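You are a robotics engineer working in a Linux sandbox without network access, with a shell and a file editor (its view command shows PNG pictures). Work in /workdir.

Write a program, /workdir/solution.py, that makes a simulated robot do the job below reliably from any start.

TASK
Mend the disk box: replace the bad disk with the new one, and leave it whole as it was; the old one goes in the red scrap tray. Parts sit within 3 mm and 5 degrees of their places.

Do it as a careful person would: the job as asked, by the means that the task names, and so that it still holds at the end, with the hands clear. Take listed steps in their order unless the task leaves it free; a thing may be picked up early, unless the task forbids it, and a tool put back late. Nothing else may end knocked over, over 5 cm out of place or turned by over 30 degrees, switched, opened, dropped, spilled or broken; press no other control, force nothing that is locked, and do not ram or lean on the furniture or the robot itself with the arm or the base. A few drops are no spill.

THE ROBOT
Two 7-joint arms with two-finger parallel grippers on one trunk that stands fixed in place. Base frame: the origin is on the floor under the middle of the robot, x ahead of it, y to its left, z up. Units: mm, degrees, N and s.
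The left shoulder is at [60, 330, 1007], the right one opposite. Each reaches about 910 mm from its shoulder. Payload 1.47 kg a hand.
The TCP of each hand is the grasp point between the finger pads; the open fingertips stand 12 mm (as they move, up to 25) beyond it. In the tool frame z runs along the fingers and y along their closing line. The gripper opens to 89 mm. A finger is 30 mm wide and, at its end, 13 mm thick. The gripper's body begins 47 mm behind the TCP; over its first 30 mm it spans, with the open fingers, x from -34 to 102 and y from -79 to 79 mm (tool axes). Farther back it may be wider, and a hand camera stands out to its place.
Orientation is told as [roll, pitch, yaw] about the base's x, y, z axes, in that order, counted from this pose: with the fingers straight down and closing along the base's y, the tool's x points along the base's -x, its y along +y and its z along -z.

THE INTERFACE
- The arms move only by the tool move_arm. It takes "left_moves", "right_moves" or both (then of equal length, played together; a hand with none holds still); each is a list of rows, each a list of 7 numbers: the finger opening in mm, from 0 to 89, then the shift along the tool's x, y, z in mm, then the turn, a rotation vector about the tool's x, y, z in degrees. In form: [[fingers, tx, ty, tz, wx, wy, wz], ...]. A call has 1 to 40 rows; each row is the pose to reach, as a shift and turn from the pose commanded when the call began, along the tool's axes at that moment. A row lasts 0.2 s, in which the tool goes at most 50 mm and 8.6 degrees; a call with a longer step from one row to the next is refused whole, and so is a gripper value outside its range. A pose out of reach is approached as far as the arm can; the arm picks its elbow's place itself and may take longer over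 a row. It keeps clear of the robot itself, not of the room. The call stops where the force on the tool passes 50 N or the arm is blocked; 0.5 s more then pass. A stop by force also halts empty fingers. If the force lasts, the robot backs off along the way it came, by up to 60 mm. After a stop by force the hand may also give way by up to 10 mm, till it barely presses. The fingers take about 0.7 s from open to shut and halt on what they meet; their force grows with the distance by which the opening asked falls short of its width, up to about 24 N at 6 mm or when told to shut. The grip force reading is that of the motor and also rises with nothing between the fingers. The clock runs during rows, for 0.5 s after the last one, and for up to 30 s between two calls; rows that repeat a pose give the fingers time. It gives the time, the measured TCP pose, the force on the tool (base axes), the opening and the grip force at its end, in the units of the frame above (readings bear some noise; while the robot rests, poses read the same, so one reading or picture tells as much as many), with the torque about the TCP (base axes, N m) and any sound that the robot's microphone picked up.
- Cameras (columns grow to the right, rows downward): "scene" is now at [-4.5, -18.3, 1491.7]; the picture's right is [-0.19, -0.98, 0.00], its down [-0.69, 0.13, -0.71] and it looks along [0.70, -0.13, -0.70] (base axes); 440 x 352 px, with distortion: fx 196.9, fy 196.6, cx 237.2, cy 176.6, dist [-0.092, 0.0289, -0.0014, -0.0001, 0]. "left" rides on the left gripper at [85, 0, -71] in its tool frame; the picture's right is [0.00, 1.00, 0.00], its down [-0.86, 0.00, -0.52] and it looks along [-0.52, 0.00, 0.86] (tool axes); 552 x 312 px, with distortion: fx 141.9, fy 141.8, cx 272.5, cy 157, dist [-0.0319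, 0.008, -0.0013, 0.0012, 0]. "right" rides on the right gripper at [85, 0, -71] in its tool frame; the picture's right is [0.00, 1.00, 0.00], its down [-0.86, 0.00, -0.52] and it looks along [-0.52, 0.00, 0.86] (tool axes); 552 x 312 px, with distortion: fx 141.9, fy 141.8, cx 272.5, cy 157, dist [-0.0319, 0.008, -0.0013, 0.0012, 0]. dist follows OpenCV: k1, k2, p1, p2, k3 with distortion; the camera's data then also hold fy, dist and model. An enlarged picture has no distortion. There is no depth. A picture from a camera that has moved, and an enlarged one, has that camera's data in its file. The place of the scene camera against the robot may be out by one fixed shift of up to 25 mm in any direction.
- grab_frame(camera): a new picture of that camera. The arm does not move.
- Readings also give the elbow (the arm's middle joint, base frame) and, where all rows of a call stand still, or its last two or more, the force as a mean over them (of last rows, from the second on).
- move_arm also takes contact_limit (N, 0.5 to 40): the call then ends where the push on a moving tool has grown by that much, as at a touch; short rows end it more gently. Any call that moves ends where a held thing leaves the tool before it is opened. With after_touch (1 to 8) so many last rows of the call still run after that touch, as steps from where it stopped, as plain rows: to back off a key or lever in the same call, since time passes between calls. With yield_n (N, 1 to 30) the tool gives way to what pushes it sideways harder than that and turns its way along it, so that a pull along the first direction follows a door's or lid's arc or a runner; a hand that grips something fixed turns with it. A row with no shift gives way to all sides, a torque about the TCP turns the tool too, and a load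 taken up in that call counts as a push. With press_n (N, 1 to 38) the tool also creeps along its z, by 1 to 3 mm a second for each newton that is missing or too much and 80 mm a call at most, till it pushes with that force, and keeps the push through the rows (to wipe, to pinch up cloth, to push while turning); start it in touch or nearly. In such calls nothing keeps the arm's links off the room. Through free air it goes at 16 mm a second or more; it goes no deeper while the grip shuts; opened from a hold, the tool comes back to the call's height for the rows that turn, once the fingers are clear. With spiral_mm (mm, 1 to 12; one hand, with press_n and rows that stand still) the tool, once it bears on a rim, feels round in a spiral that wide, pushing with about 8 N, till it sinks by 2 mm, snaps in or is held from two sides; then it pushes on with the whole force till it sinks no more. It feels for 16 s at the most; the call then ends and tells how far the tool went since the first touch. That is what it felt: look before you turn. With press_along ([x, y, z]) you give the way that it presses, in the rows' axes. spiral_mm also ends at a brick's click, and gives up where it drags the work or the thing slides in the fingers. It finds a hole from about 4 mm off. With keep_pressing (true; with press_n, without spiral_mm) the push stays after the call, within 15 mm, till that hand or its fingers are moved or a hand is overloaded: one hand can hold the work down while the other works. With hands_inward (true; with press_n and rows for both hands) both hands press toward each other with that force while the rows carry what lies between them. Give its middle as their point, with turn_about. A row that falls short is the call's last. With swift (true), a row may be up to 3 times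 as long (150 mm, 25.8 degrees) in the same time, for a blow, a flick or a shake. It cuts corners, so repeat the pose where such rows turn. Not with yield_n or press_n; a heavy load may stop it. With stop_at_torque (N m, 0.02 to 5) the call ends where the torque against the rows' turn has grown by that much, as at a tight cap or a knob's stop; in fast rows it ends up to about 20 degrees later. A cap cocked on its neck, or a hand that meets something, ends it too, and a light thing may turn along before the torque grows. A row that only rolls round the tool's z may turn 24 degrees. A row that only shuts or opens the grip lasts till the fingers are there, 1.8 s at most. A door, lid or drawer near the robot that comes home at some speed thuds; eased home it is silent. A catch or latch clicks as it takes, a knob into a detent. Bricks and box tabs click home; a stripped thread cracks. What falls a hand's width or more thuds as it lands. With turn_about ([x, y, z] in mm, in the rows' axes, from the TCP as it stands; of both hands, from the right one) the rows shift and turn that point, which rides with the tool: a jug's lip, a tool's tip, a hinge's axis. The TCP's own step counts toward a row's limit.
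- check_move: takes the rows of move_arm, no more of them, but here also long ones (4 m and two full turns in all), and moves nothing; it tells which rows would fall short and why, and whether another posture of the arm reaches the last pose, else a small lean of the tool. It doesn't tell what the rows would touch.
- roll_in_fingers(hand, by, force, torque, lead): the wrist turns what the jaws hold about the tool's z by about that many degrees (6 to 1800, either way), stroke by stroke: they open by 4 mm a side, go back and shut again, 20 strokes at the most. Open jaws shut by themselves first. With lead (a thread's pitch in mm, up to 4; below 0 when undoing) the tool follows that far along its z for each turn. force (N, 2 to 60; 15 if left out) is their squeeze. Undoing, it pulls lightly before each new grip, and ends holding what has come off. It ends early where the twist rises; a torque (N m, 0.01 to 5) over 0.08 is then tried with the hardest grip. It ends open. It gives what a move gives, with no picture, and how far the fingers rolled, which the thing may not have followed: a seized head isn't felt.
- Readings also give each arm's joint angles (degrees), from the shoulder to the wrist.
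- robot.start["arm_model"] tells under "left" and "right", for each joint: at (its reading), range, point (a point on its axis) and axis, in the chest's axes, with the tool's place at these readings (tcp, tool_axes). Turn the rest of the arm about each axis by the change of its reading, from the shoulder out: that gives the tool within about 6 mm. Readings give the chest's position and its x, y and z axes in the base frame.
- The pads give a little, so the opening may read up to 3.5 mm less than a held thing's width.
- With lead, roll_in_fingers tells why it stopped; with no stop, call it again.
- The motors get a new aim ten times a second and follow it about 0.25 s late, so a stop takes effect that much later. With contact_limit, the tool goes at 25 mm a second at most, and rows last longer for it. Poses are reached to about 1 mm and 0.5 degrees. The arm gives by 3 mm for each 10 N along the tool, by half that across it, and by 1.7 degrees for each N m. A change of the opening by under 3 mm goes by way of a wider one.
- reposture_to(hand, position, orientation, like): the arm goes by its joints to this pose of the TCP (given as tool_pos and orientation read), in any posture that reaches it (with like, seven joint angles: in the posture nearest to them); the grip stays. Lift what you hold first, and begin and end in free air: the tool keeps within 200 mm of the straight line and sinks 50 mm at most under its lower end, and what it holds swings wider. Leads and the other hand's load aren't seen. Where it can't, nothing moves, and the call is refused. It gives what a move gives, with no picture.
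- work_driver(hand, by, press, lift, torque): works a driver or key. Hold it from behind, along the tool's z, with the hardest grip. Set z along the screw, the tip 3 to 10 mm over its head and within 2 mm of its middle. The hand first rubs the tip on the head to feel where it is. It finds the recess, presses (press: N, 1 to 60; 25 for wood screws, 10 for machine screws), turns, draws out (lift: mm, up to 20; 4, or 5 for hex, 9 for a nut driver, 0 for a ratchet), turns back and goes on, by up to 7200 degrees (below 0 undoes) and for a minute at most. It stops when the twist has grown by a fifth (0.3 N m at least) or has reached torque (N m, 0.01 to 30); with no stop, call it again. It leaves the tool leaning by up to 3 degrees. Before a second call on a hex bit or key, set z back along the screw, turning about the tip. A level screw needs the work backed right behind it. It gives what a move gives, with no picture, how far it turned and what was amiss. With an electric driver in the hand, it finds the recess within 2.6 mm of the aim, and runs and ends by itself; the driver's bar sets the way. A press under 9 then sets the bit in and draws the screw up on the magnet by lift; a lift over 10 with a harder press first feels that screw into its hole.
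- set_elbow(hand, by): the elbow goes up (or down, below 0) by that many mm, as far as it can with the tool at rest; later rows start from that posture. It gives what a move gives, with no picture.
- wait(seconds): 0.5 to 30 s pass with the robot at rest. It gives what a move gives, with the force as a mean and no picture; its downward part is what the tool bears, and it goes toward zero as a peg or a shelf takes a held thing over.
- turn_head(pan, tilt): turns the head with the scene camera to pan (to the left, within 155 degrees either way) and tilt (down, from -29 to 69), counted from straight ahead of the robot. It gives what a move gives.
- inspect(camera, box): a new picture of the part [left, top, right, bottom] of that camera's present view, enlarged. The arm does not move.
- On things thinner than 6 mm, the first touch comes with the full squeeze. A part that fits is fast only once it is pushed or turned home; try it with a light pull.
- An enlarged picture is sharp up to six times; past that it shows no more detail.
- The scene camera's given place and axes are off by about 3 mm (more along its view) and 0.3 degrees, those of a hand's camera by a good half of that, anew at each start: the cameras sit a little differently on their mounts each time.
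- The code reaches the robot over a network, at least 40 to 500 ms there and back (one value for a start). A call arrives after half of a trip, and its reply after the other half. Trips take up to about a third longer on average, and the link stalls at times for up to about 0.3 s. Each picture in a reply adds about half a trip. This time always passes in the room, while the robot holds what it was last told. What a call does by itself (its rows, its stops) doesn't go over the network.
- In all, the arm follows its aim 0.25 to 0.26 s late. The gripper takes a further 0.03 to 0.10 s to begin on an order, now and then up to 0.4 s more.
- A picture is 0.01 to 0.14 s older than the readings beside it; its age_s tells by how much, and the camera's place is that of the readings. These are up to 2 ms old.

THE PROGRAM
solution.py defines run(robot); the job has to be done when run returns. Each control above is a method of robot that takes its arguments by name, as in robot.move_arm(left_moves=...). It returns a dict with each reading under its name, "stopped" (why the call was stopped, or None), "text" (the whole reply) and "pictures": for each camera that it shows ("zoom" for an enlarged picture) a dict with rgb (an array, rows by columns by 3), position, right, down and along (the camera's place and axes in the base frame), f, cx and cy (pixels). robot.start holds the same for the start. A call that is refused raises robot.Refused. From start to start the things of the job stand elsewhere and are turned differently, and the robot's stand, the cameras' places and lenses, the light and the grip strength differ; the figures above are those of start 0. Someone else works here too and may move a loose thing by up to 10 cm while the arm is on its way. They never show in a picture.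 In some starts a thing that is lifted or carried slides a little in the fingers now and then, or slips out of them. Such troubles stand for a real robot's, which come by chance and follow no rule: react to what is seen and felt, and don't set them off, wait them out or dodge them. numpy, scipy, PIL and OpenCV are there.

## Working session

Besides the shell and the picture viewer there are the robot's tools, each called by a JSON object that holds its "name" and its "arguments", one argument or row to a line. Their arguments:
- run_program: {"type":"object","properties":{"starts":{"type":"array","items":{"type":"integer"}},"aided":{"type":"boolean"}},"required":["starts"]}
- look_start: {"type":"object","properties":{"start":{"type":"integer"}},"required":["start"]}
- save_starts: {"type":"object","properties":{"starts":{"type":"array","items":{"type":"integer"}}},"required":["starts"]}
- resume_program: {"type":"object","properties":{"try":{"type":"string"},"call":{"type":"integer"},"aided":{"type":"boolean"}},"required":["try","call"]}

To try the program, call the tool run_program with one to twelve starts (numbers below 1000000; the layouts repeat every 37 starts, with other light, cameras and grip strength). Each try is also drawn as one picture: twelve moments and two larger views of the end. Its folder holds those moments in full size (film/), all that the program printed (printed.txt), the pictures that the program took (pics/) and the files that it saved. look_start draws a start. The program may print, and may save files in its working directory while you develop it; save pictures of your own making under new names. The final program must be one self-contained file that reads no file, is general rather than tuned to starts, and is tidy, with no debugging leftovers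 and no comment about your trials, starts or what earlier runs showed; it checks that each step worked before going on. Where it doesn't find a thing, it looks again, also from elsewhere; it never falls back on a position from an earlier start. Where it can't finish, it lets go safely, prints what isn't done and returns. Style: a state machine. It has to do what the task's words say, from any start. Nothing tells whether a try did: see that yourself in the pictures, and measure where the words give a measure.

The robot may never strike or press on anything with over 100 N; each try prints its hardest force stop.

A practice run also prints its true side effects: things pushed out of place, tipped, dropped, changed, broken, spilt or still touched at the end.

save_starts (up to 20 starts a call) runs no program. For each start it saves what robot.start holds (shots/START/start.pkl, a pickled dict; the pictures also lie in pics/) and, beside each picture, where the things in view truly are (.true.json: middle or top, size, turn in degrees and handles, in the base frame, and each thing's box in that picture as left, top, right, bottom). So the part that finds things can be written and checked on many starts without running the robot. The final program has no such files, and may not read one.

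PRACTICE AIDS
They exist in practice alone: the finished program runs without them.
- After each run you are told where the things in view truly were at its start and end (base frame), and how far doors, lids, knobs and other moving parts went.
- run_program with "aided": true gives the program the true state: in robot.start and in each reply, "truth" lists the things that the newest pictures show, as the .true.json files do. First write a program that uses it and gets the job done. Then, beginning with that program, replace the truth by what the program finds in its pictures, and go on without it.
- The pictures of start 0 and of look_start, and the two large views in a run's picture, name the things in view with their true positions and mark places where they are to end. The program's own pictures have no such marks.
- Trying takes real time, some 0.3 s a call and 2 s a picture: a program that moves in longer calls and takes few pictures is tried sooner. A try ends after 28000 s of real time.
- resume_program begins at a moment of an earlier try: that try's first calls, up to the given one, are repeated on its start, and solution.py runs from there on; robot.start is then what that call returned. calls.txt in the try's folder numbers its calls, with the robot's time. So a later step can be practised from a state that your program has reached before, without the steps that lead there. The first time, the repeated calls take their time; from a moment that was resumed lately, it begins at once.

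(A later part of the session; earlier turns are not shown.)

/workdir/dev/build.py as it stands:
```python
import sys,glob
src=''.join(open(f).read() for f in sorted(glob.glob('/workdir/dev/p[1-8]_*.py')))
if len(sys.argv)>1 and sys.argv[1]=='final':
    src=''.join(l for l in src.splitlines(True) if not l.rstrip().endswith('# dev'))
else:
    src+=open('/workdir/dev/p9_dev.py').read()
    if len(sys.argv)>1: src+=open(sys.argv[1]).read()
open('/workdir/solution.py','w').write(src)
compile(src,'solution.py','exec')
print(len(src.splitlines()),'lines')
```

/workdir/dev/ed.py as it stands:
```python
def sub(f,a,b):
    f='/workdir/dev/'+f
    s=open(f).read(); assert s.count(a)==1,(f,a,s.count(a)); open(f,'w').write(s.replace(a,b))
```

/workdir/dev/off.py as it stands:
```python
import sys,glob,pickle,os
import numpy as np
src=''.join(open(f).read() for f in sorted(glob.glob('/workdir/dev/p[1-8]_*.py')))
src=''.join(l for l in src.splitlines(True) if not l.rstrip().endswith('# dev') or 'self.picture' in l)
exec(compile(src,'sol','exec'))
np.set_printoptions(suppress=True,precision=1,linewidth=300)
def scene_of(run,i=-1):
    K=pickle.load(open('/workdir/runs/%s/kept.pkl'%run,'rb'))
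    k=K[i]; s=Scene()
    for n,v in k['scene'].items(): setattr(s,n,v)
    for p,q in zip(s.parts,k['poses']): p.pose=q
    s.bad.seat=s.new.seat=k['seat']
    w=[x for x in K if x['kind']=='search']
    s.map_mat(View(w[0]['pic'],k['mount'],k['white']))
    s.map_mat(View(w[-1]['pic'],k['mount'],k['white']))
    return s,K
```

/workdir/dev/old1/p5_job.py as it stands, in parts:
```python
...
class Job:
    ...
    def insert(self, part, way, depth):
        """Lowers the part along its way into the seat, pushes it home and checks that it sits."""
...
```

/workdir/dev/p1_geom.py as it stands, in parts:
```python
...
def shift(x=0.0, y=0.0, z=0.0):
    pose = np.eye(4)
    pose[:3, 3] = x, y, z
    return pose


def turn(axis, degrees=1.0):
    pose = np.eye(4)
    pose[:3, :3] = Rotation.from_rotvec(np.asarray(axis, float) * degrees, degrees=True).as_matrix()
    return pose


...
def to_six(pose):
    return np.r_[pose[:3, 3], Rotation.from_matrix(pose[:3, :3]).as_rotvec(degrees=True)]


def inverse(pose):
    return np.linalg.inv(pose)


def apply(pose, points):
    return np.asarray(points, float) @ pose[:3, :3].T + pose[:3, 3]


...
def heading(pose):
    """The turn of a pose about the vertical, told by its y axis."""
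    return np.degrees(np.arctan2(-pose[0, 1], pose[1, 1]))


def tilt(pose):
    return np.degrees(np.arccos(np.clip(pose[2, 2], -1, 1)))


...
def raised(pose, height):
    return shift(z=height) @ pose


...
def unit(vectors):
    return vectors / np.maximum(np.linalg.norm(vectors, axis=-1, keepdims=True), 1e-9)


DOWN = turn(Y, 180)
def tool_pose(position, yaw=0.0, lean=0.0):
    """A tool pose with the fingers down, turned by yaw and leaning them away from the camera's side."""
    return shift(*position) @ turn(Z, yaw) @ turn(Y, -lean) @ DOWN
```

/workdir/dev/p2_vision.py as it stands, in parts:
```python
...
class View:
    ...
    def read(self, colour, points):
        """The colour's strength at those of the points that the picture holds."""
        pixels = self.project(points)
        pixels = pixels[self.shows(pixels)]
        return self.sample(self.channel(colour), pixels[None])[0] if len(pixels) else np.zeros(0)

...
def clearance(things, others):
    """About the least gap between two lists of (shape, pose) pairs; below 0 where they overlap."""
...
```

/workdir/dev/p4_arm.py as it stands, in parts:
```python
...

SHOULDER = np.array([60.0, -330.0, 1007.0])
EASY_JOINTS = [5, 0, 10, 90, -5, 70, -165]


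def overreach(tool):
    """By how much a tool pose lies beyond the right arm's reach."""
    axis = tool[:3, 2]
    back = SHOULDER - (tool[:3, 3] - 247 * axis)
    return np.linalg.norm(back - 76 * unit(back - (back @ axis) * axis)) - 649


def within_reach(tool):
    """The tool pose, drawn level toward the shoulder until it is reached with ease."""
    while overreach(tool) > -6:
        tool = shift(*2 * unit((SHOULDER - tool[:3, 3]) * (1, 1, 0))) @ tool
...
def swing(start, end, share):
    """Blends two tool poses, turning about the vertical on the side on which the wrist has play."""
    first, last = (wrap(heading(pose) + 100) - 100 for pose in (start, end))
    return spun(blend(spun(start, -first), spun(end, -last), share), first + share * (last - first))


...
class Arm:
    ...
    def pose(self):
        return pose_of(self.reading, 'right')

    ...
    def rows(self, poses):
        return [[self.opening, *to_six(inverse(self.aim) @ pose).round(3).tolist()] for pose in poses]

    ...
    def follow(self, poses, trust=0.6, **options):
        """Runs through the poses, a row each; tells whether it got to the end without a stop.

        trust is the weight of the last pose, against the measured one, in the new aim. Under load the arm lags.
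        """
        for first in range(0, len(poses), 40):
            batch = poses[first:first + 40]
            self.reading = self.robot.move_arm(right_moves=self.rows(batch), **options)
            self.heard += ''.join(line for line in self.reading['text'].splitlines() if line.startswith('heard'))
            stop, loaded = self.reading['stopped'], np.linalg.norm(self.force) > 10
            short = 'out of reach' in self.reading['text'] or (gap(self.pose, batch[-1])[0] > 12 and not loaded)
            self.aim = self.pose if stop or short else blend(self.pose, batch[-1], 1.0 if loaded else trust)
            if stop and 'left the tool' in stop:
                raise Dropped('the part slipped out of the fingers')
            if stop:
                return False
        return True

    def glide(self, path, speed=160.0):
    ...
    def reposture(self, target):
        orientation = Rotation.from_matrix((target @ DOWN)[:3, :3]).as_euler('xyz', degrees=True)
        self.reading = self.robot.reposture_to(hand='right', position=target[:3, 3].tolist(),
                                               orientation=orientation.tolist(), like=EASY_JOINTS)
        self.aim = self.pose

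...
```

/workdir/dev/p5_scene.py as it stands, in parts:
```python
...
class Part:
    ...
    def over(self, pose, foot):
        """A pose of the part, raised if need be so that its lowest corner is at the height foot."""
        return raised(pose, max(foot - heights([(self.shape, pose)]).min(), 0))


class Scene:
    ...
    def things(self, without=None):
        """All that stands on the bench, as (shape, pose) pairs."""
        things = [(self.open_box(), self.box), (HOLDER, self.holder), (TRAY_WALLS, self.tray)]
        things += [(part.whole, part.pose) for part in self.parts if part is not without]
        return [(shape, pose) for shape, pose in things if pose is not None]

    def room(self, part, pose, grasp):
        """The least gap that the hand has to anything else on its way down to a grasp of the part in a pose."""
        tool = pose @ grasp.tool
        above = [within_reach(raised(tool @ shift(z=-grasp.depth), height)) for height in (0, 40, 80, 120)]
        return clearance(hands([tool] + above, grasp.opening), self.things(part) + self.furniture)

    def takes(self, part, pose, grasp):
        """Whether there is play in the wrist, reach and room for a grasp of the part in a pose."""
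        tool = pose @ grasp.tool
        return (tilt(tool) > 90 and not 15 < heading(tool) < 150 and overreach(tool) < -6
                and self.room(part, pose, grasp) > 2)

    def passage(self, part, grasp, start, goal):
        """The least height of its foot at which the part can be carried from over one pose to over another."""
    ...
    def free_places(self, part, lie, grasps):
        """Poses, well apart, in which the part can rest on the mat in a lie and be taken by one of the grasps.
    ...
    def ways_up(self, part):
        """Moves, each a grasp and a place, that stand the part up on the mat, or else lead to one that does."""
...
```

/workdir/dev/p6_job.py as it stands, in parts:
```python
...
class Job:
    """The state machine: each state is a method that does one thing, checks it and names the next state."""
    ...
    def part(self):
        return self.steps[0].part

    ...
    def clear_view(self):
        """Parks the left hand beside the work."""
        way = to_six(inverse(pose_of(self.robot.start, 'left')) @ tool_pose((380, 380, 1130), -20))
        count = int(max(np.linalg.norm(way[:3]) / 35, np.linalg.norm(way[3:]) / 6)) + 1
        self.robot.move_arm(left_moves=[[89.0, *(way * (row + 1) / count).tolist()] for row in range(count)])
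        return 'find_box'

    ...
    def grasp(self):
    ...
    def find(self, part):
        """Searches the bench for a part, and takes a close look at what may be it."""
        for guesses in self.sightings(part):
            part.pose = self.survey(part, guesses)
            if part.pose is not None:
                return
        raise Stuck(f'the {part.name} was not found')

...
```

```bash
cd /workdir/dev; cat p2_vision.py
```

```text
# ---------------------------------------------------------------- pictures

class View:
    """One picture with its camera. mount corrects the camera's given place; white is the colour of white."""

    def __init__(self, picture, mount=np.eye(4), white=(1.0, 1.0, 1.0)):
        self.given = shift(*picture['position'])
        axes = np.column_stack([picture[name] for name in ('right', 'down', 'along')])
        self.given[:3, :3] = Rotation.from_matrix(axes).as_matrix()
        self.mount = mount
        self.focal = np.array([picture['f'], picture.get('fy', picture['f'])])
        self.middle = np.array([picture['cx'], picture['cy']])
        self.dist = picture.get('dist')
        self.rgb = np.asarray(picture['rgb'], np.float32) / np.asarray(white, np.float32)
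        self.size = np.array(self.rgb.shape[1::-1])
        self.channels = {}
        self.picture = picture  # dev

    @property
    def pose(self):
        return self.given @ self.mount

    @property
    def eye(self):
        return self.pose[:3, 3]

    def project(self, points):
        local = apply(inverse(self.pose), points)
        depth = np.maximum(local[..., 2], 1e-3)
        x, y = np.clip(local[..., 0] / depth, -4, 4), np.clip(local[..., 1] / depth, -4, 4)
        if self.dist is not None:
            k1, k2, p1, p2, k3 = self.dist
            r2 = x * x + y * y
            gain = 1 + r2 * (k1 + r2 * (k2 + r2 * k3))
            x, y = (x * gain + 2 * p1 * x * y + p2 * (r2 + 2 * x * x),
                    y * gain + 2 * p2 * x * y + p1 * (r2 + 2 * y * y))
        return np.stack([x, y], -1) * self.focal + self.middle

    def at_height(self, pixel, height):
        """Where the ray through a pixel meets a level plane, or None."""
        flat = (np.asarray(pixel, float) - self.middle) / self.focal
        if self.dist is not None:
            flat = cv2.undistortPoints(flat.reshape(1, 1, 2), np.eye(3), np.asarray(self.dist, float)).ravel()
        ray = self.pose[:3, :3] @ np.r_[flat, 1.0]
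        reach = (height - self.eye[2]) / ray[2]
        return self.eye + reach * ray if reach > 0 else None

    def shows(self, pixels, margin=2):
        return np.all((pixels >= margin) & (pixels <= self.size - 1 - margin), axis=-1)

    def channel(self, colour):
        """A picture that is high where things have this colour, about 1 above their surroundings."""
        if colour not in self.channels:
            rgb = cv2.GaussianBlur(self.rgb, (0, 0), 0.7)
            r, g, b = np.moveaxis(rgb / np.percentile(rgb.mean(axis=2), 97), 2, 0)
            light = np.sqrt((r + g + b) / 3 + 0.02) * 2
            self.channels[colour] = {
                'any': lambda: 1.3 * np.sqrt(np.dstack([r, g, b]) + 0.02),
                'dark': lambda: -light,
                'white': lambda: light,
                'pale': lambda: 2 * light + 4 * (r - g),
                'orange': lambda: 4 * np.clip(np.minimum(r - g, g - b), 0, None),
                'green': lambda: 4 * np.clip(g - np.maximum(r, b), 0, None),
                'board': lambda: np.clip(2 * (g - np.maximum(r, b)) / (g + 0.1), 0, 0.7),
                'red': lambda: 3 * np.clip(r - g - abs(g - b), 0, None),
                'tray': lambda: np.clip(2 * (r - g - abs(g - b)) / (r + 0.15), -0.5, None),
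                'mat': lambda: (g - r - abs(g - b)) / (g + 0.1),
            }[colour]().astype(np.float32)
        return self.channels[colour]

    @staticmethod
    def sample(image, pixels):
        """The image's values at an array of pixels with two leading axes."""
        return cv2.remap(image, pixels.astype(np.float32), None, cv2.INTER_LINEAR, borderMode=cv2.BORDER_REPLICATE)

    def fall(self, colour, inner, outer):
        """By how much the colour is stronger at the inner pixels than at the outer; with 'any', how they differ."""
        change = self.sample(self.channel(colour), inner) - self.sample(self.channel(colour), outer)
        return np.linalg.norm(change, axis=-1) if colour == 'any' else change

    def read(self, colour, points):
        """The colour's strength at those of the points that the picture holds."""
        pixels = self.project(points)
        pixels = pixels[self.shows(pixels)]
        return self.sample(self.channel(colour), pixels[None])[0] if len(pixels) else np.zeros(0)

    def patches(self, colour, count):
        """The four corners of each of the largest compact patches of a colour."""
        mask = (self.channel(colour) > 0.25).astype(np.uint8)
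        rims = [rim for rim in cv2.findContours(mask, cv2.RETR_LIST, cv2.CHAIN_APPROX_NONE)[0]
                if -cv2.contourArea(rim, True) > max(60, 0.7 * cv2.contourArea(cv2.convexHull(rim)))]
        hulls = sorted(map(cv2.convexHull, rims), key=cv2.contourArea, reverse=True)[:count]
        return [cv2.approxPolyN(hull.astype(np.float32), 4).reshape(4, 2).astype(float)
                for hull in hulls if len(hull) >= 4]

    def spots(self, colour, count):
        """The pixels of the strongest small patches of a colour."""
        image = self.channel(colour)
        width = int(max(9, self.focal[0] / 11)) | 1
        if colour == 'dark':
            image = cv2.morphologyEx(image, cv2.MORPH_TOPHAT, np.ones((width, width), np.uint8))
        image = cv2.GaussianBlur(image, (0, 0), width / 6)
        rows, columns = np.nonzero(image >= cv2.dilate(image, np.ones((width, width), np.uint8)))
        order = np.argsort(-image[rows, columns])[:count]
        return [(columns[i], rows[i]) for i in order if image[rows[i], columns[i]] > 0.12]


# ---------------------------------------------------------------- models of things

# A block has no outline of its own if its colour is None, and is a flat label if one of its sides is 0.
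Block = namedtuple('Block', 'middle size colour bevel', defaults=(None, 0.0))
Outline = namedtuple('Outline', 'points along outward colours')


def hidden_by(blocks, eye, points):
    """Which points are hidden from the eye by the blocks."""
    hidden = np.zeros(len(points), bool)
    rays = eye - points
    rays = np.where(abs(rays) < 1e-6, 1e-6, rays)
    for block in blocks:
        half = np.array(block.size) / 2 - 0.5 * block.bevel - 0.1
        if half.min() > 0:
            a, b = (block.middle - half - points) / rays, (block.middle + half - points) / rays
            hidden |= np.maximum(np.minimum(a, b).max(axis=1), 0) < np.minimum(np.maximum(a, b).min(axis=1), 1)
    return hidden


def block_edges(block, eye, spacing):
    """Points on the edges that bound a block as the eye sees it, with each edge's way and its outward side."""
    middle, half = np.array(block.middle, float), np.array(block.size, float) / 2
    faces = half == 0 if half.min() == 0 else half > 0

    def facing(axis, side):
        return faces[axis] and side * (eye[axis] - middle[axis]) > half[axis] - block.bevel

    for axis in range(3):
        i, j = (axis + 1) % 3, (axis + 2) % 3
        length = half[axis] - block.bevel - 1.5
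        if length <= 0:
            continue
        along = np.eye(3)[axis]
        steps = np.linspace(-length, length, max(3, int(2 * length / spacing) + 1))
        for side_i, side_j in ((1, 1), (1, -1), (-1, 1), (-1, -1)):
            seen_i, seen_j = facing(i, side_i), facing(j, side_j)
            if seen_i == seen_j:
                continue
            corner = side_i * np.eye(3)[i] + side_j * np.eye(3)[j]
            points = middle + corner * (half - block.bevel) + steps[:, None] * along
            outward = unit(np.cross(along, points - eye))
            outward *= np.sign(outward @ (corner * half))[:, None]
            yield points + block.bevel * outward, np.tile(along, (len(steps), 1)), outward


class Shape:
    """A thing made of blocks. In a search, patches of key_colour are taken to lie within spread of a key point."""

    def __init__(self, blocks, key_colour=None, keys=(), spread=10.0):
        self.blocks, self.key_colour, self.keys, self.spread = list(blocks), key_colour, list(keys), spread

    def seen(self, pose, view, points, screens):
        """Which of some points in the thing's own frame the view can show; screens are (shape, pose) pairs."""
        points = apply(pose, points)
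        keep = view.shows(view.project(points), 4)
        points += 0.5 * unit(view.eye - points)
        for shape, place in [(self, pose), *screens]:
            keep &= ~hidden_by(shape.blocks, apply(inverse(place), view.eye), apply(inverse(place), points))
        return keep

    def outline(self, pose, view, screens=(), spacing=3.0):
        """The edge points that the view can show, in the thing's own frame."""
        eye = apply(inverse(pose), view.eye)
        edges = [(*edge, [block.colour] * len(edge[0])) for block in self.blocks if block.colour
                 for edge in block_edges(block, eye, spacing)]
        if not edges:
            return Outline(*np.zeros((3, 0, 3)), np.zeros(0, str))
        points, along, outward, colours = map(np.concatenate, zip(*edges))
        keep = self.seen(pose, view, points, screens)
        for colour in set(colours) - {'any'}:
            alike = [block for block in self.blocks if block.colour == colour]
            keep &= (colours != colour) | ~hidden_by(alike, eye, points + 1.5 * outward + 150 * unit(points - eye))
        return Outline(points[keep], along[keep], outward[keep], colours[keep])

    def corners(self):
        signs = np.array([(x, y, z) for x in (-1, 1) for y in (-1, 1) for z in (-1, 1)])
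        return np.concatenate([block.middle + signs * block.size / 2 for block in self.blocks])

    def marks(self):
        """The corners of the blocks that have an outline."""
        return Shape([block for block in self.blocks if block.colour]).corners()

    def placed(self, x=0.0, y=0.0, z=0.0):
        return [block._replace(middle=np.add(block.middle, (x, y, z))) for block in self.blocks]


def solids(things):
    """The middles and the half edges of the solid blocks of (shape, pose) pairs."""
    rows = [(apply(pose, block.middle), (pose[:3, :3] * block.size).T / 2)
            for shape, pose in things for block in shape.blocks if min(block.size) > 0]
    return map(np.array, zip(*rows))


def heights(things):
    """The heights of all corners of a list of (shape, pose) pairs."""
    return np.concatenate([apply(pose, shape.corners())[:, 2] for shape, pose in things])


def clearance(things, others):
    """About the least gap between two lists of (shape, pose) pairs; below 0 where they overlap."""
    (middles, edges), (other_middles, other_edges) = solids(things), solids(others)
    a, b = np.broadcast_arrays(edges[:, None], other_edges[None])
    crossed = np.cross(a[:, :, :, None], b[:, :, None]).reshape(*a.shape[:2], 9, 3)
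    axes = unit(np.concatenate([a, b, crossed + 1e-6], axis=2))
    apart = abs(np.einsum('nmak,nmk->nma', axes, middles[:, None] - other_middles))
    spans = abs(np.einsum('nmak,nmek->nmae', axes, np.concatenate([a, b], axis=2))).sum(axis=3)
    return (apart - spans).max(axis=2).min()


# ---------------------------------------------------------------- fitting models to pictures

Fit = namedtuple('Fit', 'pose quality')
NO_FIT = Fit(None, 0.0)


def contrast(shape, pose, view, offsets, reach, screens=()):
    """How well the shape's outline parts its colours from their surroundings, for each offset of the pose."""
    outline = shape.outline(pose, view, screens, spacing=max(3.0, 2 * reach))
    if len(outline.points) < 8:
        return np.zeros(len(offsets))
    total = np.zeros(len(offsets))
    for colour in set(outline.colours):
        points, outward = (part[outline.colours == colour] for part in (outline.points, outline.outward))
        inner, outer = (view.project(offsets[:, None] + apply(pose, points + way * outward)) for way in (-reach, reach))
        total += np.clip(view.fall(colour, inner, outer), -0.3, 0.7).sum(axis=1)
    return total / (len(outline.points) + 8)


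def grid(radius, step, a=X, b=Y):
    steps = np.arange(-np.ceil(radius / step), np.ceil(radius / step) + 1) * step
    return np.array([i * a + j * b for i in steps for j in steps])


def best_of(shape, poses, views, offsets, reach, screens=()):
    """The best match among the poses, each tried at all of the offsets."""
    best = Fit(poses[0], -np.inf)
    for pose in poses:
        scores = np.mean([contrast(shape, pose, view, offsets, reach, screens) for view in views], axis=0)
        if scores.max() > best.quality:
            best = Fit(shift(*offsets[scores.argmax()]) @ pose, scores.max())
    return best


Match = namedtuple('Match', 'view points pixels normals scale expected')


def match_edges(shape, pose, view, reach, screens):
    """For each point of the outline, the edge in the picture that lies within reach (mm) of it."""
    outline = shape.outline(pose, view, screens)
    if not len(outline.points):
        return None
    points = apply(pose, outline.points)
    pixels = view.project(points)
    normals = unit(view.project(apply(pose, outline.points + 0.5 * outline.along)) - pixels)[:, ::-1] * (1, -1)
    scale = np.sum((view.project(apply(pose, outline.points + outline.outward)) - pixels) * normals, axis=1)
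    normals, scale = normals * np.sign(scale)[:, None], abs(scale)
    span = np.maximum(reach * scale, 2.0)
    steps = np.arange(-np.ceil(span.max()) - 1, np.ceil(span.max()) + 1.1, 0.5)
    inner, outer = (pixels[:, None] + (steps + side)[:, None] * normals[:, None] for side in (-1, 1))
    falls = np.zeros((len(points), len(steps)))
    for colour in set(outline.colours):
        own = outline.colours == colour
        falls[own] = view.fall(colour, inner[own], outer[own])
    peaks = (falls >= np.roll(falls, 1, 1)) & (falls > np.roll(falls, -1, 1)) & (abs(steps) <= span[:, None])
    best = np.argmax(falls * peaks * np.exp(-0.7 * (steps / span[:, None]) ** 2), axis=1).clip(1, len(steps) - 2)
    before, top, after = (falls[np.arange(len(points)), best + k] for k in (-1, 0, 1))
    found = peaks[np.arange(len(points)), best] & (top > 0.09)
    offset = steps[best] + 0.25 * (before - after) / np.minimum(before - 2 * top + after, -1e-6)
    return Match(view, outline.points[found], (pixels + offset[:, None] * normals)[found], normals[found],
                 scale[found], len(points))


def misfit(match, pose):
    """How far the matched edges lie from the outline, in units of what is to be expected."""
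    apart = np.sum((match.view.project(apply(pose, match.points)) - match.pixels) * match.normals, axis=1)
    return apart / np.hypot(0.3, 0.2 * match.scale)


def fit(shape, pose, views, freedom, reach=3.0, screens=(), frame=None, mount_freedom=None):
    """Fits the shape's pose to the views.

    freedom tells how far the pose may be off along and about the axes of frame (its own if left out).
    With mount_freedom the camera's mount is fitted too, and set in the views.
    """
    frame = pose if frame is None else frame
    rest, mount = inverse(frame) @ pose, views[0].mount
    freedom = np.r_[freedom, np.zeros(6) if mount_freedom is None else mount_freedom]
    free = freedom > 0

    def place(values):
        change = np.zeros(12)
        change[free] = values * freedom[free]
        if mount_freedom is not None:
            for view in views:
                view.mount = mount @ from_six(change[6:])
        return frame @ from_six(change[:6]) @ rest

    def residuals(values):
        placed = place(values)
        errors = np.concatenate([misfit(match, placed) for match in matches])
        return np.r_[np.sign(errors) * softness * np.sqrt(np.log1p((errors / softness) ** 2)), 2 * values]

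    values = np.zeros(free.sum())
    for span, softness in ((reach, reach * 1.5), (reach * 0.6, reach), (1.2, 1.5), (0.8, 1.0)):
        matches = [match for view in views if (match := match_edges(shape, place(values), view, span, screens))]
        if sum(len(match.points) for match in matches) < 12:
            return Fit(place(values * 0), 0.0)
        values = least_squares(residuals, values, diff_step=1e-3, max_nfev=12).x
    pose = place(values)
    good = sum(np.sum(abs(misfit(match, pose)) < 2.5) for match in matches)
    return Fit(pose, good / (sum(match.expected for match in matches) + 4))


def best_first(fits):
    return sorted(fits, key=lambda found: -found.quality)


def search(shape, views, rest, yaws, rises, allowed):
    """The likeliest poses of an upright shape in wide views; it lies as high as rest, or higher by one of rises."""
    view, found = views[0], []
    spread = grid(shape.spread, 4 + shape.spread / 10)
    for pixel, key in product(view.spots(shape.key_colour, 30), apply(rest, shape.keys)):
        points = [view.at_height(pixel, key[2] + rise) for rise in rises]
        points = [point for point in points if point is not None and allowed(point)]
        if points:
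            point = points[len(points) // 2]
            poses = [shift(*point) @ turn(Z, yaw) @ shift(*-key) @ rest for yaw in yaws]
            found.append(best_of(shape, poses, views, np.concatenate([other - point + spread for other in points]), 4))
    return best_first(narrow(shape, pose, views, 8, 8) for pose, _ in best_first(found)[:5])


def narrow(shape, pose, views, radius, angle, screens=()):
    """The best match within a radius and a turn about the vertical from a pose."""
    reach = max(1.5, np.linalg.norm(views[0].eye - pose[:3, 3]) / views[0].focal[0], radius / 25)
    poses = [spun(pose, yaw) for yaw in np.linspace(-angle, angle, 2 * int(np.ceil(angle / 2.5)) + 1)]
    return best_of(shape, poses, views, grid(radius, reach), reach, screens)


def label_poses(shape, view):
    """The poses in which one of the shape's coloured labels would cover a four-cornered patch of an enlarged view."""
    lens = np.array([[view.focal[0], 0, view.middle[0]], [0, view.focal[1], view.middle[1]], [0, 0, 1]])
    for label in shape.blocks:
        if label.colour not in ('red', 'green', 'board'):
            continue
        a, b = np.diag(label.size)[np.array(label.size) > 0] / 2
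        corners = label.middle + np.array([a + b, a - b, -a - b, b - a])
        for patch, way, roll in product(view.patches(label.colour, 5), (1, -1), range(4)):
            _, turns, shifts, errors = cv2.solvePnPGeneric(corners, np.roll(patch[::way], roll, 0), lens, None,
                                                           flags=cv2.SOLVEPNP_IPPE)
            for rotation, place, error in zip(turns, shifts, errors):
                if error < 3 and np.isfinite(rotation).all():
                    pose = view.pose @ from_six(np.r_[place.ravel(), np.degrees(rotation.ravel())])
                    if not hidden_by(shape.blocks, apply(inverse(pose), view.eye), corners.mean(axis=0)[None]).any():
                        yield pose


def labelled(shape, pose, views, screens):
    """Whether the shape's red or green labels, if it has any, are seen to have their colour."""
    labels, colours = [block for block in shape.blocks if block.colour in ('red', 'green')], []
    for label, view in product(labels, views):
        points = label.middle + grid(0.4, 0.1, *np.diag(label.size)[np.array(label.size) > 0])
        colours.extend(view.read(label.colour, apply(pose, points[shape.seen(pose, view, points, screens)])))
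    return not labels or np.sum(np.array(colours) > 0.25) > 0.45 * len(colours)


def recognise(shape, views, guesses, allowed, screens):
    """The best fit of a shape in enlarged views, starting from the guesses and from what its labels tell."""
    poses = [pose for view in views for pose in label_poses(shape, view) if allowed(pose)]
    told = best_first(best_of(shape, [pose], views, grid(3, 3), 3.0, screens) for pose in poses)
    fits = [fit(shape, pose, views, [10] * 6, 8, screens) for pose in guesses + [pose for pose, _ in told[:8]]]
    fits = best_first(found for found in fits if allowed(found.pose) and labelled(shape, found.pose, views, screens))
    fits = [fit(shape, pose, views, [5] * 6, 3, screens) for pose, _ in fits[:3]]
    return best_first(fits + [NO_FIT])[0]
```

```bash
cd /workdir; ls runs | tail -8; grep -n -B6 -A2 "steps farther" runs/028_416/log.txt 2>/dev/null | cut -c1-260 | head -40
```

```text
027_start412
027_start413
028_start414
028_start415
028_start416
028_start417
028_start418
028_start444
```

```bash
cd /workdir; grep -n -B7 -A2 "steps farther" runs/028_start416/log.txt | cut -c1-300 | head -30
```

```text
370-193 t405 move_arm n7  [457.0, -229.2, 973.4] [0.2, 67.5, 179.9] F[-0.5, 0.0, 0.1] w37.5 j[-123, 8, 164, 170, 48, -56, -15] stops so far: 1 | stopped in row 3 (right hand): the arm was blocked (arm near the robot's body); the commanded pose is now the 
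371-    TROUBLE the arm was stopped on its way
372-194 t406 move_arm n3  [457.1, -229.4, 973.2] [0.3, 67.5, 180.0] F[0.0, -0.4, 0.4] w37.5 j[-123, 8, 164, 170, 48, -56, -15] stops so far: 1
373-195 t408 move_arm n7  [446.4, -229.8, 978.0] [0.3, 67.5, 180.0] F[-0.2, 0.1, -0.2] w37.5 j[-126, 11, 170, 172, 51, -56, -17] right hand out of reach, approached as far as the arm can: row 3 (row 3: the arm would meet the robot's body;  | stops so far: 1
374-196 t410 move_arm n9  [446.1, -229.0, 1059.7] [0.1, 67.5, 179.8] F[0.7, 0.1, 0.3] w37.5 j[-107, 29, 158, 160, 76, -56, -53] stops so far: 1
375-    == state unwind clamp bar
376-197 t415 move_arm n40  [476.8, -242.1, 1091.6] [-0.1, 38.3, -116.5] F[0.3, -0.9, 0.2] w88.7 j[-47, 83, 136, 104, 109, -94, -175] right hand out of reach, approached as far as the arm can: row 18 (row 18: joint 6, 7 at its end (1 is at the  | stops so far: 1
377:    REFUSED move_arm row 1 steps farther than a row can; nothing moved
378:    TROUBLE row 1 steps farther than a row can; nothing moved
379-    == state unwind clamp bar
380-198 t416 move_arm n29  [474.4, -241.0, 1091.6] [0.1, 38.3, -116.1] F[-0.1, -0.5, -0.3] w88.7 j[-47, 83, 137, 104, 110, -94, -175] right hand out of reach, approached as far as the arm can: row 3 (row 3: joint 6, 7 at its end (1 is at the sh | stops so far: 1
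```

```bash
cd /workdir/dev; cat > /tmp/e.py <<'E'
import sys; sys.path.insert(0,'/workdir/dev')
from ed import sub
sub('p4_arm.py','''def overreach(tool):
    """By how much a tool pose lies beyond the right arm's reach."""
    axis = tool[:3, 2]
    back = SHOULDER - (tool[:3, 3] - 247 * axis)
    return np.linalg.norm(back - 76 * unit(back - (back @ axis) * axis)) - 649
''','''def overreach(tool):
    """By how much a tool pose lies beyond the right arm's reach."""
    axis, back = tool[:3, 2], SHOULDER - apply(tool, WRIST)
    return np.linalg.norm(back - 76 * unit(back - (back @ axis) * axis)) - 649


def at_ease(tool):
    """Whether a tool pose is within reach, and leaves the wrist some play and room before the robot's trunk."""
    return overreach(tool) < -6 and tilt(tool) > 100 and not 15 < heading(tool) < 150 and apply(tool, WRIST)[0] > 340
''')
sub('p4_arm.py','''SHOULDER = np.array([60.0, -330.0, 1007.0])
''','''SHOULDER, WRIST = np.array([60.0, -330.0, 1007.0]), (0, 0, -247)
''')
sub('p4_arm.py','''            if stop:
                return False
        return True
''','''            if stop or short:
                return not stop
        return True
''')
sub('p5_scene.py','''        """Whether there is play in the wrist, reach and room for a grasp of the part in a pose."""
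        tool = pose @ grasp.tool
        return (tilt(tool) > 90 and not 15 < heading(tool) < 150 and overreach(tool) < -6
                and self.room(part, pose, grasp) > 2)
''','''        """Whether the arm has ease and the hand has room for a grasp of the part in a pose."""
        return at_ease(pose @ grasp.tool) and self.room(part, pose, grasp) > 2
''')
E
python3 /tmp/e.py; cat > t17.py <<'E'
import sys,time
exec(open('/workdir/dev/off.py').read())
rng=np.random.default_rng(int(sys.argv[1]))
names=['up','end+','end-','back','side+','side-']
def workable(s,part,g,goal):
    if not (s.takes(part,part.pose,g) and s.takes(part,goal,g)): return False
    foot=s.passage(part,g,part.pose,goal)
    way=[p@g.tool for p in (part.pose,part.over(part.pose,foot),part.over(goal,foot),goal)]
    return max(map(overreach,way))<-3
for run in sys.argv[2:]:
    s,K=scene_of(run); part=s.bar
    print(run,to_six(s.box))
    for trial in range(6):
        while True:
            li=rng.choice([3,4,5,4,5,1])
            p=s.box@shift(rng.uniform(-175,-90),rng.uniform(-50,50))@turn(Z,rng.uniform(-50,50))@part.lies[li]
            if clearance([(part.shape,p)],s.things(part))>1: break
        part.pose=p; out='%s %s'%(names[li],to_six(inverse(s.box)@p@inverse(part.lies[li]))[[0,1,5]].round()); t=time.time()
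        for move in range(6):
            for g,goal in s.ways_up(part):
                if workable(s,part,g,goal): break
            else:
                out+=' STUCK'; break
            li=int(np.argmax([l[2,:3]@goal[2,:3] for l in part.lies]))
            a,b=part.pose@g.tool,goal@g.tool
            out+=' -(l%.0f h%.0f > l%.0f h%.0f)-> %s'%(180-tilt(a),heading(a),180-tilt(b),heading(b),names[li])
            part.pose=goal
            if li==0: break
        print('  ',out,'%.0fs'%(time.time()-t))
E
python3 t17.py 0 028_start414 028_start416 028_start417 028_start444
```

```text
028_start414 [ 675.1 -179.8  739.9    0.     0.    -0.1]
   end+ [-152.  -46.  -48.] -(l45 h-138 > l45 h-90)-> up 4s
   end+ [-129.   44.   32.] -(l0 h-59 > l0 h-90)-> end+ -(l45 h-90 > l45 h-90)-> up 12s
   side- [-175.   36.  -47.] -(l46 h-137 > l45 h-90)-> end- -(l45 h-0 > l45 h-90)-> up 17s
   side- [-160.   36.    4.] STUCK 24s
   side- [-150.   -8.  -47.] STUCK 23s
   back [-118.   15.   12.] -(l22 h-79 > l68 h-90)-> end+ -(l67 h-90 > l22 h180)-> up 12s
028_start416 [ 674.7 -230.5  740.1    0.     0.    -0.1]
   back [-142.   50.   48.] -(l45 h-42 > l45 h-90)-> end+ -(l67 h-90 > l22 h180)-> up 14s
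   side- [-120.   19.  -11.] STUCK 0s
   side- [-164.   22.    3.] STUCK 14s
   side- [-134.   39.   43.] STUCK 14s
   side+ [-145.    7.  -18.] STUCK 14s
   side- [-146.  -11.   39.] STUCK 15s
028_start417 [ 675.2 -279.9  739.4    0.     0.    -0.1]
   side+ [-156.   12.  -42.] STUCK 16s
   side- [-170.  -16.  -35.] STUCK 16s
   end+ [-107.  -27.  -45.] -(l45 h-135 > l45 h-90)-> up 4s
   side- [-141.  -30.  -41.] STUCK 0s
   side+ [-150.   17.  -30.] STUCK 17s
   side+ [-133.   -7.   12.] STUCK 15s
028_start444 [ 674.7 -180.3  740.6    0.     0.    -0.2]
   end+ [-133.    3.   29.] -(l0 h-62 > l0 h-90)-> end+ -(l45 h-90 > l45 h-90)-> up 10s
   back [-113.   21.   43.] -(l45 h-47 > l45 h-90)-> end+ -(l0 h-90 > l0 h-0)-> end+ -(l45 h180 > l45 h-90)-> up 17s
   side- [-165.   23.   43.] -(l46 h-47 > l45 h-90)-> end+ -(l45 h180 > l45 h-90)-> up 10s
   side- [-174.   36.   48.] -(l46 h-42 > l45 h-90)-> end+ -(l45 h180 > l45 h-90)-> up 10s
   end+ [-94. -35.  47.] -(l0 h-43 > l0 h-90)-> end+ -(l45 h-90 > l45 h-90)-> up 10s
   end+ [-107.   42.  -23.] -(l45 h156 > l45 h180)-> end+ -(l45 h-90 > l45 h-90)-> up 10s
```

```bash
cd /workdir/dev; cat > /tmp/d.py <<'E'
import sys,time
exec(open('/workdir/dev/off.py').read())
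s,K=scene_of('028_start416'); part=s.bar
print([ (p.name, None if p.pose is None else to_six(inverse(s.box)@p.pose)) for p in s.parts])
part.pose=s.box@shift(-164,22)@turn(Z,3)@part.lies[5]
def d(g,p): 
    t=p@g.tool; return 'w%d tcp%s l%.0f h%.0f az%.0f'%(g.width,g.tool[:3,3].round(),180-tilt(t),heading(t),np.degrees(np.arctan2(-t[1,2],-t[0,2])))
handy=[g for g in part.grasps if s.takes(part,part.pose,g)]
print('handy',[d(g,part.pose) for g in handy])
for g in part.grasps:
    t=part.pose@g.tool
    if tilt(t)>120: print(d(g,part.pose),at_ease(t),round(s.room(part,part.pose,g),1))
onward=[part.usual]
for li,lie in enumerate(part.lies):
    places=[pl for yaw in (0,-45,-90,45,90,180) for pl in islice(s.free_places(part,turn(Z,yaw)@lie,onward),5)]
    print(li,len(places),len(onward),[tuple(to_six(inverse(s.box)@p@inverse(lie))[[0,1,5]].round().astype(int).tolist()) for p in places])
    onward=onward+[g for g in part.grasps if any(s.takes(part,at,g) for at in places)]
E
python3 /tmp/d.py
```

```text
[('lid', array([-105. , -149.2,   59. ,    0. ,    0. ,   -0.3])), ('clamp bar', None), ('bad disk', None), ('new disk', array([  50.5, -134.9,  152.4,   -0.8,    0.1,    0.2]))]
handy ['w11 tcp[ 29. -10.  -6.] l24 h-87 az-69', 'w11 tcp[31. -0. -6.] l8 h-87 az3', 'w11 tcp[29. 10. -6.] l24 h-87 az74', 'w11 tcp[19. -0. -6.] l8 h-87 az3']
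w11 tcp[ 21.  47. -32.] l8 h3 az3 True -1.9
w11 tcp[ 19.  47. -40.] l30 h3 az3 True -24.0
w11 tcp[ 15.  47. -47.] l53 h3 az3 False -65.5
w11 tcp[ 21.  47. -32.] l8 h-177 az3 True -28.1
w11 tcp[ 19.  47. -40.] l30 h-177 az3 True -29.0
w11 tcp[ 15.  47. -47.] l53 h-177 az3 False -65.5
w11 tcp[ 15. -47. -47.] l53 h-177 az3 True -82.0
w11 tcp[ 19. -47. -40.] l31 h-177 az3 True -72.5
w11 tcp[ 21. -47. -32.] l8 h-177 az3 True -32.6
w11 tcp[ 15. -47. -47.] l53 h3 az3 True -83.8
w11 tcp[ 19. -47. -40.] l31 h3 az3 True -46.4
w11 tcp[ 21. -47. -32.] l8 h3 az3 True -3.6
w11 tcp[ 24. -18.  -6.] l46 h93 az-79 False -45.8
w11 tcp[ 29. -10.  -6.] l24 h93 az-69 False -16.2
w11 tcp[31. -0. -6.] l8 h93 az3 False 15.0
w11 tcp[29. 10. -6.] l24 h93 az74 False 9.3
w11 tcp[24. 18. -6.] l46 h93 az85 False -2.3
w11 tcp[ 24. -18.  -6.] l46 h-87 az-79 True -14.1
w11 tcp[ 29. -10.  -6.] l24 h-87 az-69 True 9.3
w11 tcp[31. -0. -6.] l8 h-87 az3 True 15.0
w11 tcp[29. 10. -6.] l24 h-87 az74 True 9.3
w11 tcp[24. 18. -6.] l46 h-87 az85 True -11.1
w11 tcp[ 12. -18.  -6.] l46 h93 az-79 False -48.2
w11 tcp[ 17. -10.  -6.] l24 h93 az-69 False -20.8
w11 tcp[19. -0. -6.] l8 h93 az3 False 3.1
w11 tcp[17. 10. -6.] l24 h93 az74 False -2.6
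w11 tcp[12. 18. -6.] l46 h93 az85 False -7.7
w11 tcp[ 12. -18.  -6.] l46 h-87 az-79 True -26.0
w11 tcp[ 17. -10.  -6.] l24 h-87 az-69 True -2.6
w11 tcp[19. -0. -6.] l8 h-87 az3 True 3.1
w11 tcp[17. 10. -6.] l24 h-87 az74 True -2.6
w11 tcp[12. 18. -6.] l46 h-87 az85 True -23.0
0 6 1 [(-20, -235, -90), (25, -230, -90), (55, -230, -90), (-20, -235, 90), (25, -230, 90), (55, -230, 90)]
1 3 14 [(-150, 0, 180), (-150, -25, 180), (-160, -50, 180)]
2 8 26 [(-150, 0, 0), (-150, -25, 0), (-160, -50, 0), (-150, 0, 45), (-150, -25, 45), (-125, -5, 45), (-125, -30, 45), (-100, 0, 45)]
3 1 40 [(-125, -20, 45)]
4 0 44 []
5 0 44 []
```

```bash
cd /workdir/dev; python3 - <<'E'
s=open('t17.py').read()
s=s.replace("    print(run,to_six(s.box))","""    print(run,to_six(s.box))
    pts,bare=s.mat; loc=apply(inverse(s.box),pts)
    s.mat=pts,bare|((loc[...,0]>-181)&(loc[...,0]<-70)&(abs(loc[...,1])<85))""")
open('t17.py','w').write(s)
E
python3 t17.py 0 028_start414 028_start416 028_start417 028_start444
```

```text
028_start414 [ 675.1 -179.8  739.9    0.     0.    -0.1]
   end+ [-152.  -46.  -48.] -(l45 h-138 > l45 h-90)-> up 5s
   end+ [-129.   44.   32.] -(l0 h-59 > l0 h-90)-> end+ -(l45 h-90 > l45 h-90)-> up 14s
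   side- [-175.   36.  -47.] -(l46 h-137 > l45 h-90)-> end- -(l45 h-0 > l45 h-90)-> up 17s
   side- [-160.   36.    4.] STUCK 24s
   side- [-150.   -8.  -47.] STUCK 23s
   back [-118.   15.   12.] -(l22 h-79 > l68 h-90)-> end+ -(l67 h-90 > l22 h180)-> up 14s
028_start416 [ 674.7 -230.5  740.1    0.     0.    -0.1]
   back [-142.   50.   48.] -(l45 h-42 > l45 h-90)-> end+ -(l67 h-90 > l22 h180)-> up 16s
   side- [-120.   19.  -11.] STUCK 0s
   side- [-164.   22.    3.] STUCK 23s
   side- [-134.   39.   43.] STUCK 23s
   side+ [-145.    7.  -18.] STUCK 23s
   side- [-146.  -11.   39.] STUCK 23s
028_start417 [ 675.2 -279.9  739.4    0.     0.    -0.1]
   side+ [-156.   12.  -42.] STUCK 26s
   side- [-170.  -16.  -35.] STUCK 26s
   end+ [-107.  -27.  -45.] -(l45 h-135 > l45 h-90)-> up 6s
   side- [-141.  -30.  -41.] STUCK 0s
   side+ [-150.   17.  -30.] STUCK 24s
   side+ [-133.   -7.   12.] STUCK 24s
028_start444 [ 674.7 -180.3  740.6    0.     0.    -0.2]
   end+ [-133.    3.   29.] -(l0 h-62 > l0 h-90)-> end+ -(l45 h-90 > l45 h-90)-> up 10s
   back [-113.   21.   43.] -(l45 h-47 > l45 h-90)-> end+ -(l67 h-90 > l22 h180)-> up 10s
   side- [-165.   23.   43.] -(l46 h-47 > l45 h-90)-> end+ -(l45 h180 > l45 h-90)-> up 9s
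   side- [-174.   36.   48.] -(l46 h-42 > l45 h-90)-> end+ -(l45 h180 > l45 h-90)-> up 10s
   end+ [-94. -35.  47.] -(l0 h-43 > l0 h-90)-> end+ -(l45 h-90 > l45 h-90)-> up 11s
   end+ [-107.   42.  -23.] -(l45 h156 > l45 h180)-> end+ -(l45 h-90 > l45 h-90)-> up 12s
```

```bash
cd /workdir/dev; cat > /tmp/d.py <<'E'
import sys,time
exec(open('/workdir/dev/off.py').read())
s,K=scene_of('028_start416'); part=s.bar
print(to_six(inverse(s.box)@s.tray))
for li in (4,5):
  lie=part.lies[li]
  G=[g for g in part.grasps if 125<tilt(lie@g.tool)<140]
  for yaw in range(-135,181,45):
    out=[]
    for x,y in [(x,y) for x in (-150,-125) for y in (-50,-25,0,25,50)]+[(x,y) for x in (-20,20,60) for y in (-215,)]:
        p=s.box@shift(x,y)@turn(Z,yaw)@lie
        if clearance([(part.shape,p)],s.things(part))<12: continue
        for g in G:
            if s.takes(part,p,g): out.append((x,y,g.width,int(g.tool[2,3]),int(heading(p@g.tool))))
    print(li,yaw,out)
E
python3 /tmp/d.py | cut -c1-330
```

```text
[-10.6 156.    0.    0.    0.   -0.2]
4 -135 [(-150, 0, 11, -5, -45), (-150, 25, 11, -5, -45), (-150, 50, 11, -5, -45)]
4 -90 []
4 -45 []
4 0 []
4 45 []
4 90 []
4 135 []
4 180 []
5 -135 []
5 -90 []
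5 -45 []
5 0 []
5 45 [(-150, 0, 11, -5, -45), (-150, 25, 11, -5, -45), (-150, 50, 11, -5, -45)]
5 90 []
5 135 []
5 180 []
```

```bash
cd /workdir/dev; cat > x_tmp.py <<'E'


def run(robot):
    job = Job(robot)
    job.clear_view()
    arm = job.arm
    arm.reposture(tool_pose((620, -450, 1120), 0, 15))
    for y in (-130, -230, -330):
        for name, rot in (('cam up', turn(Y, -45) @ turn(Z, 180)), ('cam dn', turn(Y, -45)), ('side', turn(Y, -45) @ turn(Z, -90)),
                          ('diag+', turn(Z, 45) @ turn(Y, -45) @ turn(Z, 180)), ('diag-', turn(Z, -45) @ turn(Y, -45) @ turn(Z, 180)),
                          ('60 up', turn(Y, -60) @ turn(Z, 180))):
            out = ''
            for x in (460, 490, 520, 550):
                t = shift(x, y, 775) @ rot @ DOWN
                way = [raised(t @ shift(z=-45), 220), t @ shift(z=-45), t]
                way = [swing(a, b, share) for a, b in zip([arm.aim] + way, way) for share in (0.25, 0.5, 0.75, 1)]
                text = robot.check_move(right_moves=arm.rows(way))['text']
                out += ' | %d w%d %s' % (x, apply(t, WRIST)[0], 'ok' if 'fall short' not in text else text[text.find('fall short') + 10:][:45].replace('\n', ' '))
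            print(y, name, 'h%d' % heading(t), out)
E
python3 build.py x_tmp.py
```

```text
1598 lines
```

{"name": "run_program", "arguments": {
  "starts": [0],
  "aided": true
}}

```text
start 0: the program ran to its end; ended at 17 s after 74 calls; force stops 0; side effects: none; picture: runs/029_start0/film.png
truly, at the start (base frame, mm): new disk middle [725.0, -315.0, 818.0], turned -90.0 degrees; disk box lid middle [675.0, -180.0, 897.0], turned -90.0 degrees; scrap tray top [665.0, -22.0, 744.0], turned -90.0 degrees; green lead middle [625.0, 108.0, 743.0]; red scrap tray middle [665.0, -22.0, 760.0], turned -90.0 degrees; yellow lead middle [625.0, 200.0, 743.0]; green plug middle [748.0, 88.0, 747.0], turned -90.0 degrees; green plug middle [748.0, 128.0, 747.0], turned -90.0 degrees; disk box middle [675.0, -180.0, 806.0], turned -90.0 degrees; yellow plug middle [748.0, 178.0, 747.0], turned -90.0 degrees; purple lead middle [625.0, 294.0, 743.0]; yellow plug middle [748.0, 222.0, 747.0], turned -90.0 degrees
truly, at the end (base frame, mm): new disk middle [725.0, -315.0, 818.0], turned -90.0 degrees; disk box lid middle [675.0, -180.0, 897.0], turned -90.0 degrees; scrap tray top [665.0, -22.0, 744.0], turned -90.0 degrees; disk box middle [675.0, -180.0, 806.0], turned -90.0 degrees
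| 520 w345 ok | 550 w375 ok
-130 diag+ h-135  | 460 w336 ok | 490 w366 ok | 520 w396 ok | 550 w426 ok
-130 diag- h135  | 460 w336 : row 4, 5, 6, 7, 8, 9, 10, 11, 12 (row 4: jo | 490 w366 : row 4, 5, 6, 7, 8, 9, 10, 11, 12 (row 4: jo | 520 w396 : row 4, 5, 6, 7, 8, 9, 10, 11, 12 (row 4: jo | 550 w426 : row 4, 5, 6, 7, 8, 9, 10, 11, 12 (row 4: jo
-130 60 up h180  | 460 w246 : row 4, 5, 6, 7, 8, 9, 10, 11, 12 (row 4: jo | 490 w276 : row 4, 5, 6, 7, 8, 9, 10, 11, 12 (row 4: jo | 520 w306 : row 4, 5, 6, 7, 8, 9, 10, 11, 12 (row 4: jo | 550 w336 : row 4, 5, 6, 7, 8, 9, 10, 11, 12 (row 4: jo
-230 cam up h180  | 460 w285 : row 4, 5, 6, 7, 8, 9, 10, 11, 12 (row 4: jo | 490 w315 : row 4, 5, 6, 7, 8, 9, 10, 11, 12 (row 4: jo | 520 w345 : row 4, 5, 6, 7, 8, 9, 10, 11, 12 (row 4: jo | 550 w375 : row 4, 5, 6, 7, 8, 9, 10, 11, 12 (row 4: jo
-230 cam dn h0  | 460 w285 ok | 490 w315 ok | 520 w345 ok | 550 w375 ok
-230 side h-89  | 460 w285 ok | 490 w315 ok | 520 w345 ok | 550 w375 ok
-230 diag+ h-135  | 460 w336 ok | 490 w366 ok | 520 w396 ok | 550 w426 ok
-230 diag- h135  | 460 w336 : row 4, 5, 6, 7, 8, 9, 10, 11, 12 (row 4: th | 490 w366 : row 4, 5, 6, 7, 8, 9, 10, 11, 12 (row 4: jo | 520 w396 : row 4, 5, 6, 7, 8, 9, 10, 11, 12 (row 4: jo | 550 w426 : row 4, 5, 6, 7, 8, 9, 10, 11, 12 (row 4: jo
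-230 60 up h180  | 460 w246 : row 4, 5, 6, 7, 8, 9, 10, 11, 12 (row 4: jo | 490 w276 : row 4, 5, 6, 7, 8, 9, 10, 11, 12 (row 4: jo | 520 w306 : row 4, 5, 6, 7, 8, 9, 10, 11, 12 (row 4: jo | 550 w336 : row 4, 5, 6, 7, 8, 9, 10, 11, 12 (row 4: jo
-330 cam up h180  | 460 w285 : row 4, 5, 6, 7, 8, 9, 10, 11, 12 (row 4: jo | 490 w315 : row 4, 5, 6, 7, 8, 9, 10, 11, 12 (row 4: jo | 520 w345 : row 4, 5, 6, 7, 8, 9, 10, 11, 12 (row 4: jo | 550 w375 : row 4, 5, 6, 7, 8, 9, 10, 11, 12 (row 4: jo
-330 cam dn h0  | 460 w285 ok | 490 w315 ok | 520 w345 ok | 550 w375 ok
-330 side h-89  | 460 w285 ok | 490 w315 ok | 520 w345 ok | 550 w375 ok
-330 diag+ h-135  | 460 w336 ok | 490 w366 ok | 520 w396 ok | 550 w426 ok
-330 diag- h135  | 460 w336 : row 4, 5, 6, 7, 8, 9, 10, 11, 12 (row 4: jo | 490 w366 : row 4, 5, 6, 7, 8, 9, 10, 11, 12 (row 4: jo | 520 w396 : row 4, 5, 6, 7, 8, 9, 10, 11, 12 (row 4: jo | 550 w426 : row 4, 5, 6, 7, 8, 9, 10, 11, 12 (row 4: jo
-330 60 up h180  | 460 w246 : row 4, 5, 6, 7, 8, 9, 10, 11, 12 (row 4: jo | 490 w276 : row 4, 5, 6, 7, 8, 9, 10, 11, 12 (row 4: jo | 520 w306 : row 4, 5, 6, 7, 8, 9, 10, 11, 12 (row 4: jo | 550 w336 : row 4, 5, 6, 7, 8, 9, 10, 11, 12 (row 4: jo
```

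```bash
cd /workdir; for f in $(grep -l "grip " runs/*/log.txt); do awk -v f=$f '/== state plan_rescue/{p=$4} /^    grip /{g=1} g&&/ move_arm /&&/cl5/{match($0,/\] \[[^]]*\]/); print substr(f,6,12), p, substr($0,RSTART+2,RLENGTH-2); g=0}' $f; done | awk '{printf "%s %s %s%s%s; ", $1,$2,$3,$4,$5} END{print ""}' | sed 's/_start/:/g; s#/[a-z]* # #g' | fold -w 220
```

```text
021:222 new [0.1,-0.8,-0.7]; 021:224 new [-0.1,-36.7,-0.3]; 023:232 clamp [0.1,35.1,-90.2]; 023:259 new [1.1,-9.2,0.1]; 023:259 new [0.5,-15.6,0.1]; 023:262 clamp [0.1,35.1,-89.9]; 023:263 clamp [0.0,35.1,-90.3]; 023:264
 clamp [-0.1,35.1,-89.9]; 023:267 clamp [0.0,35.1,-91.0]; 024:268 new [-0.2,0.7,-0.5]; 024:269 clamp [-0.2,-35.0,-90.1]; 024:297 new [4.2,-7.5,-1.4]; 024:298 new [-2.8,72.8,178.1]; 024:301 new [-0.3,-0.6,-0.1]; 024:302 n
ew [-0.4,-0.8,0.0]; 024:303 new [0.2,50.2,179.4]; 025:333 new [-0.2,-10.5,-0.4]; 025:337 new [0.1,1.1,-179.0]; 025:338 new [-0.2,-0.5,0.2]; 028:414 clamp [0.5,-7.8,-4.1]; 028:414 clamp [0.3,-8.3,-0.4]; 028:414 clamp [0.3
,-7.9,0.9]; 028:414 clamp [0.3,-8.1,-0.6]; 028:414 clamp [0.4,-7.9,-0.1]; 028:414 clamp [0.2,-8.2,-0.3]; 028:415 clamp [0.5,-8.3,-4.8]; 028:415 clamp [0.6,-8.2,-4.5]; 028:415 clamp [0.7,-8.1,-4.3]; 028:415 clamp [0.1,-8.
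3,0.1]; 028:415 clamp [0.8,-8.4,-0.2]; 028:416 clamp [0.4,-22.1,-4.1]; 028:416 clamp [-0.3,-44.9,-89.6]; 028:416 clamp [0.0,-0.3,-90.4]; 028:416 clamp [0.1,44.9,179.9]; 028:416 clamp [-8.8,-22.3,-86.9]; 028:416 clamp [-9
.0,-22.3,-86.7]; 028:416 clamp [-8.8,-22.3,-86.6]; 028:416 clamp [-8.7,-22.1,-86.4]; 028:417 clamp [0.0,22.8,-100.1]; 028:417 clamp [0.5,-8.4,-17.1]; 028:418 clamp [0.3,-8.3,4.2]; 028:444 clamp [-8.5,-21.9,-68.8]; 028:44
4 clamp [0.0,0.1,-90.6]; 028:444 clamp [0.6,-67.6,-0.9]; 028:444 clamp [8.7,-21.9,-93.7]; 028:444 clamp [8.7,-22.2,-94.1]; 028:444 clamp [8.0,0.0,-90.9]; 028:444 clamp [-0.9,45.2,-91.0]; 
```

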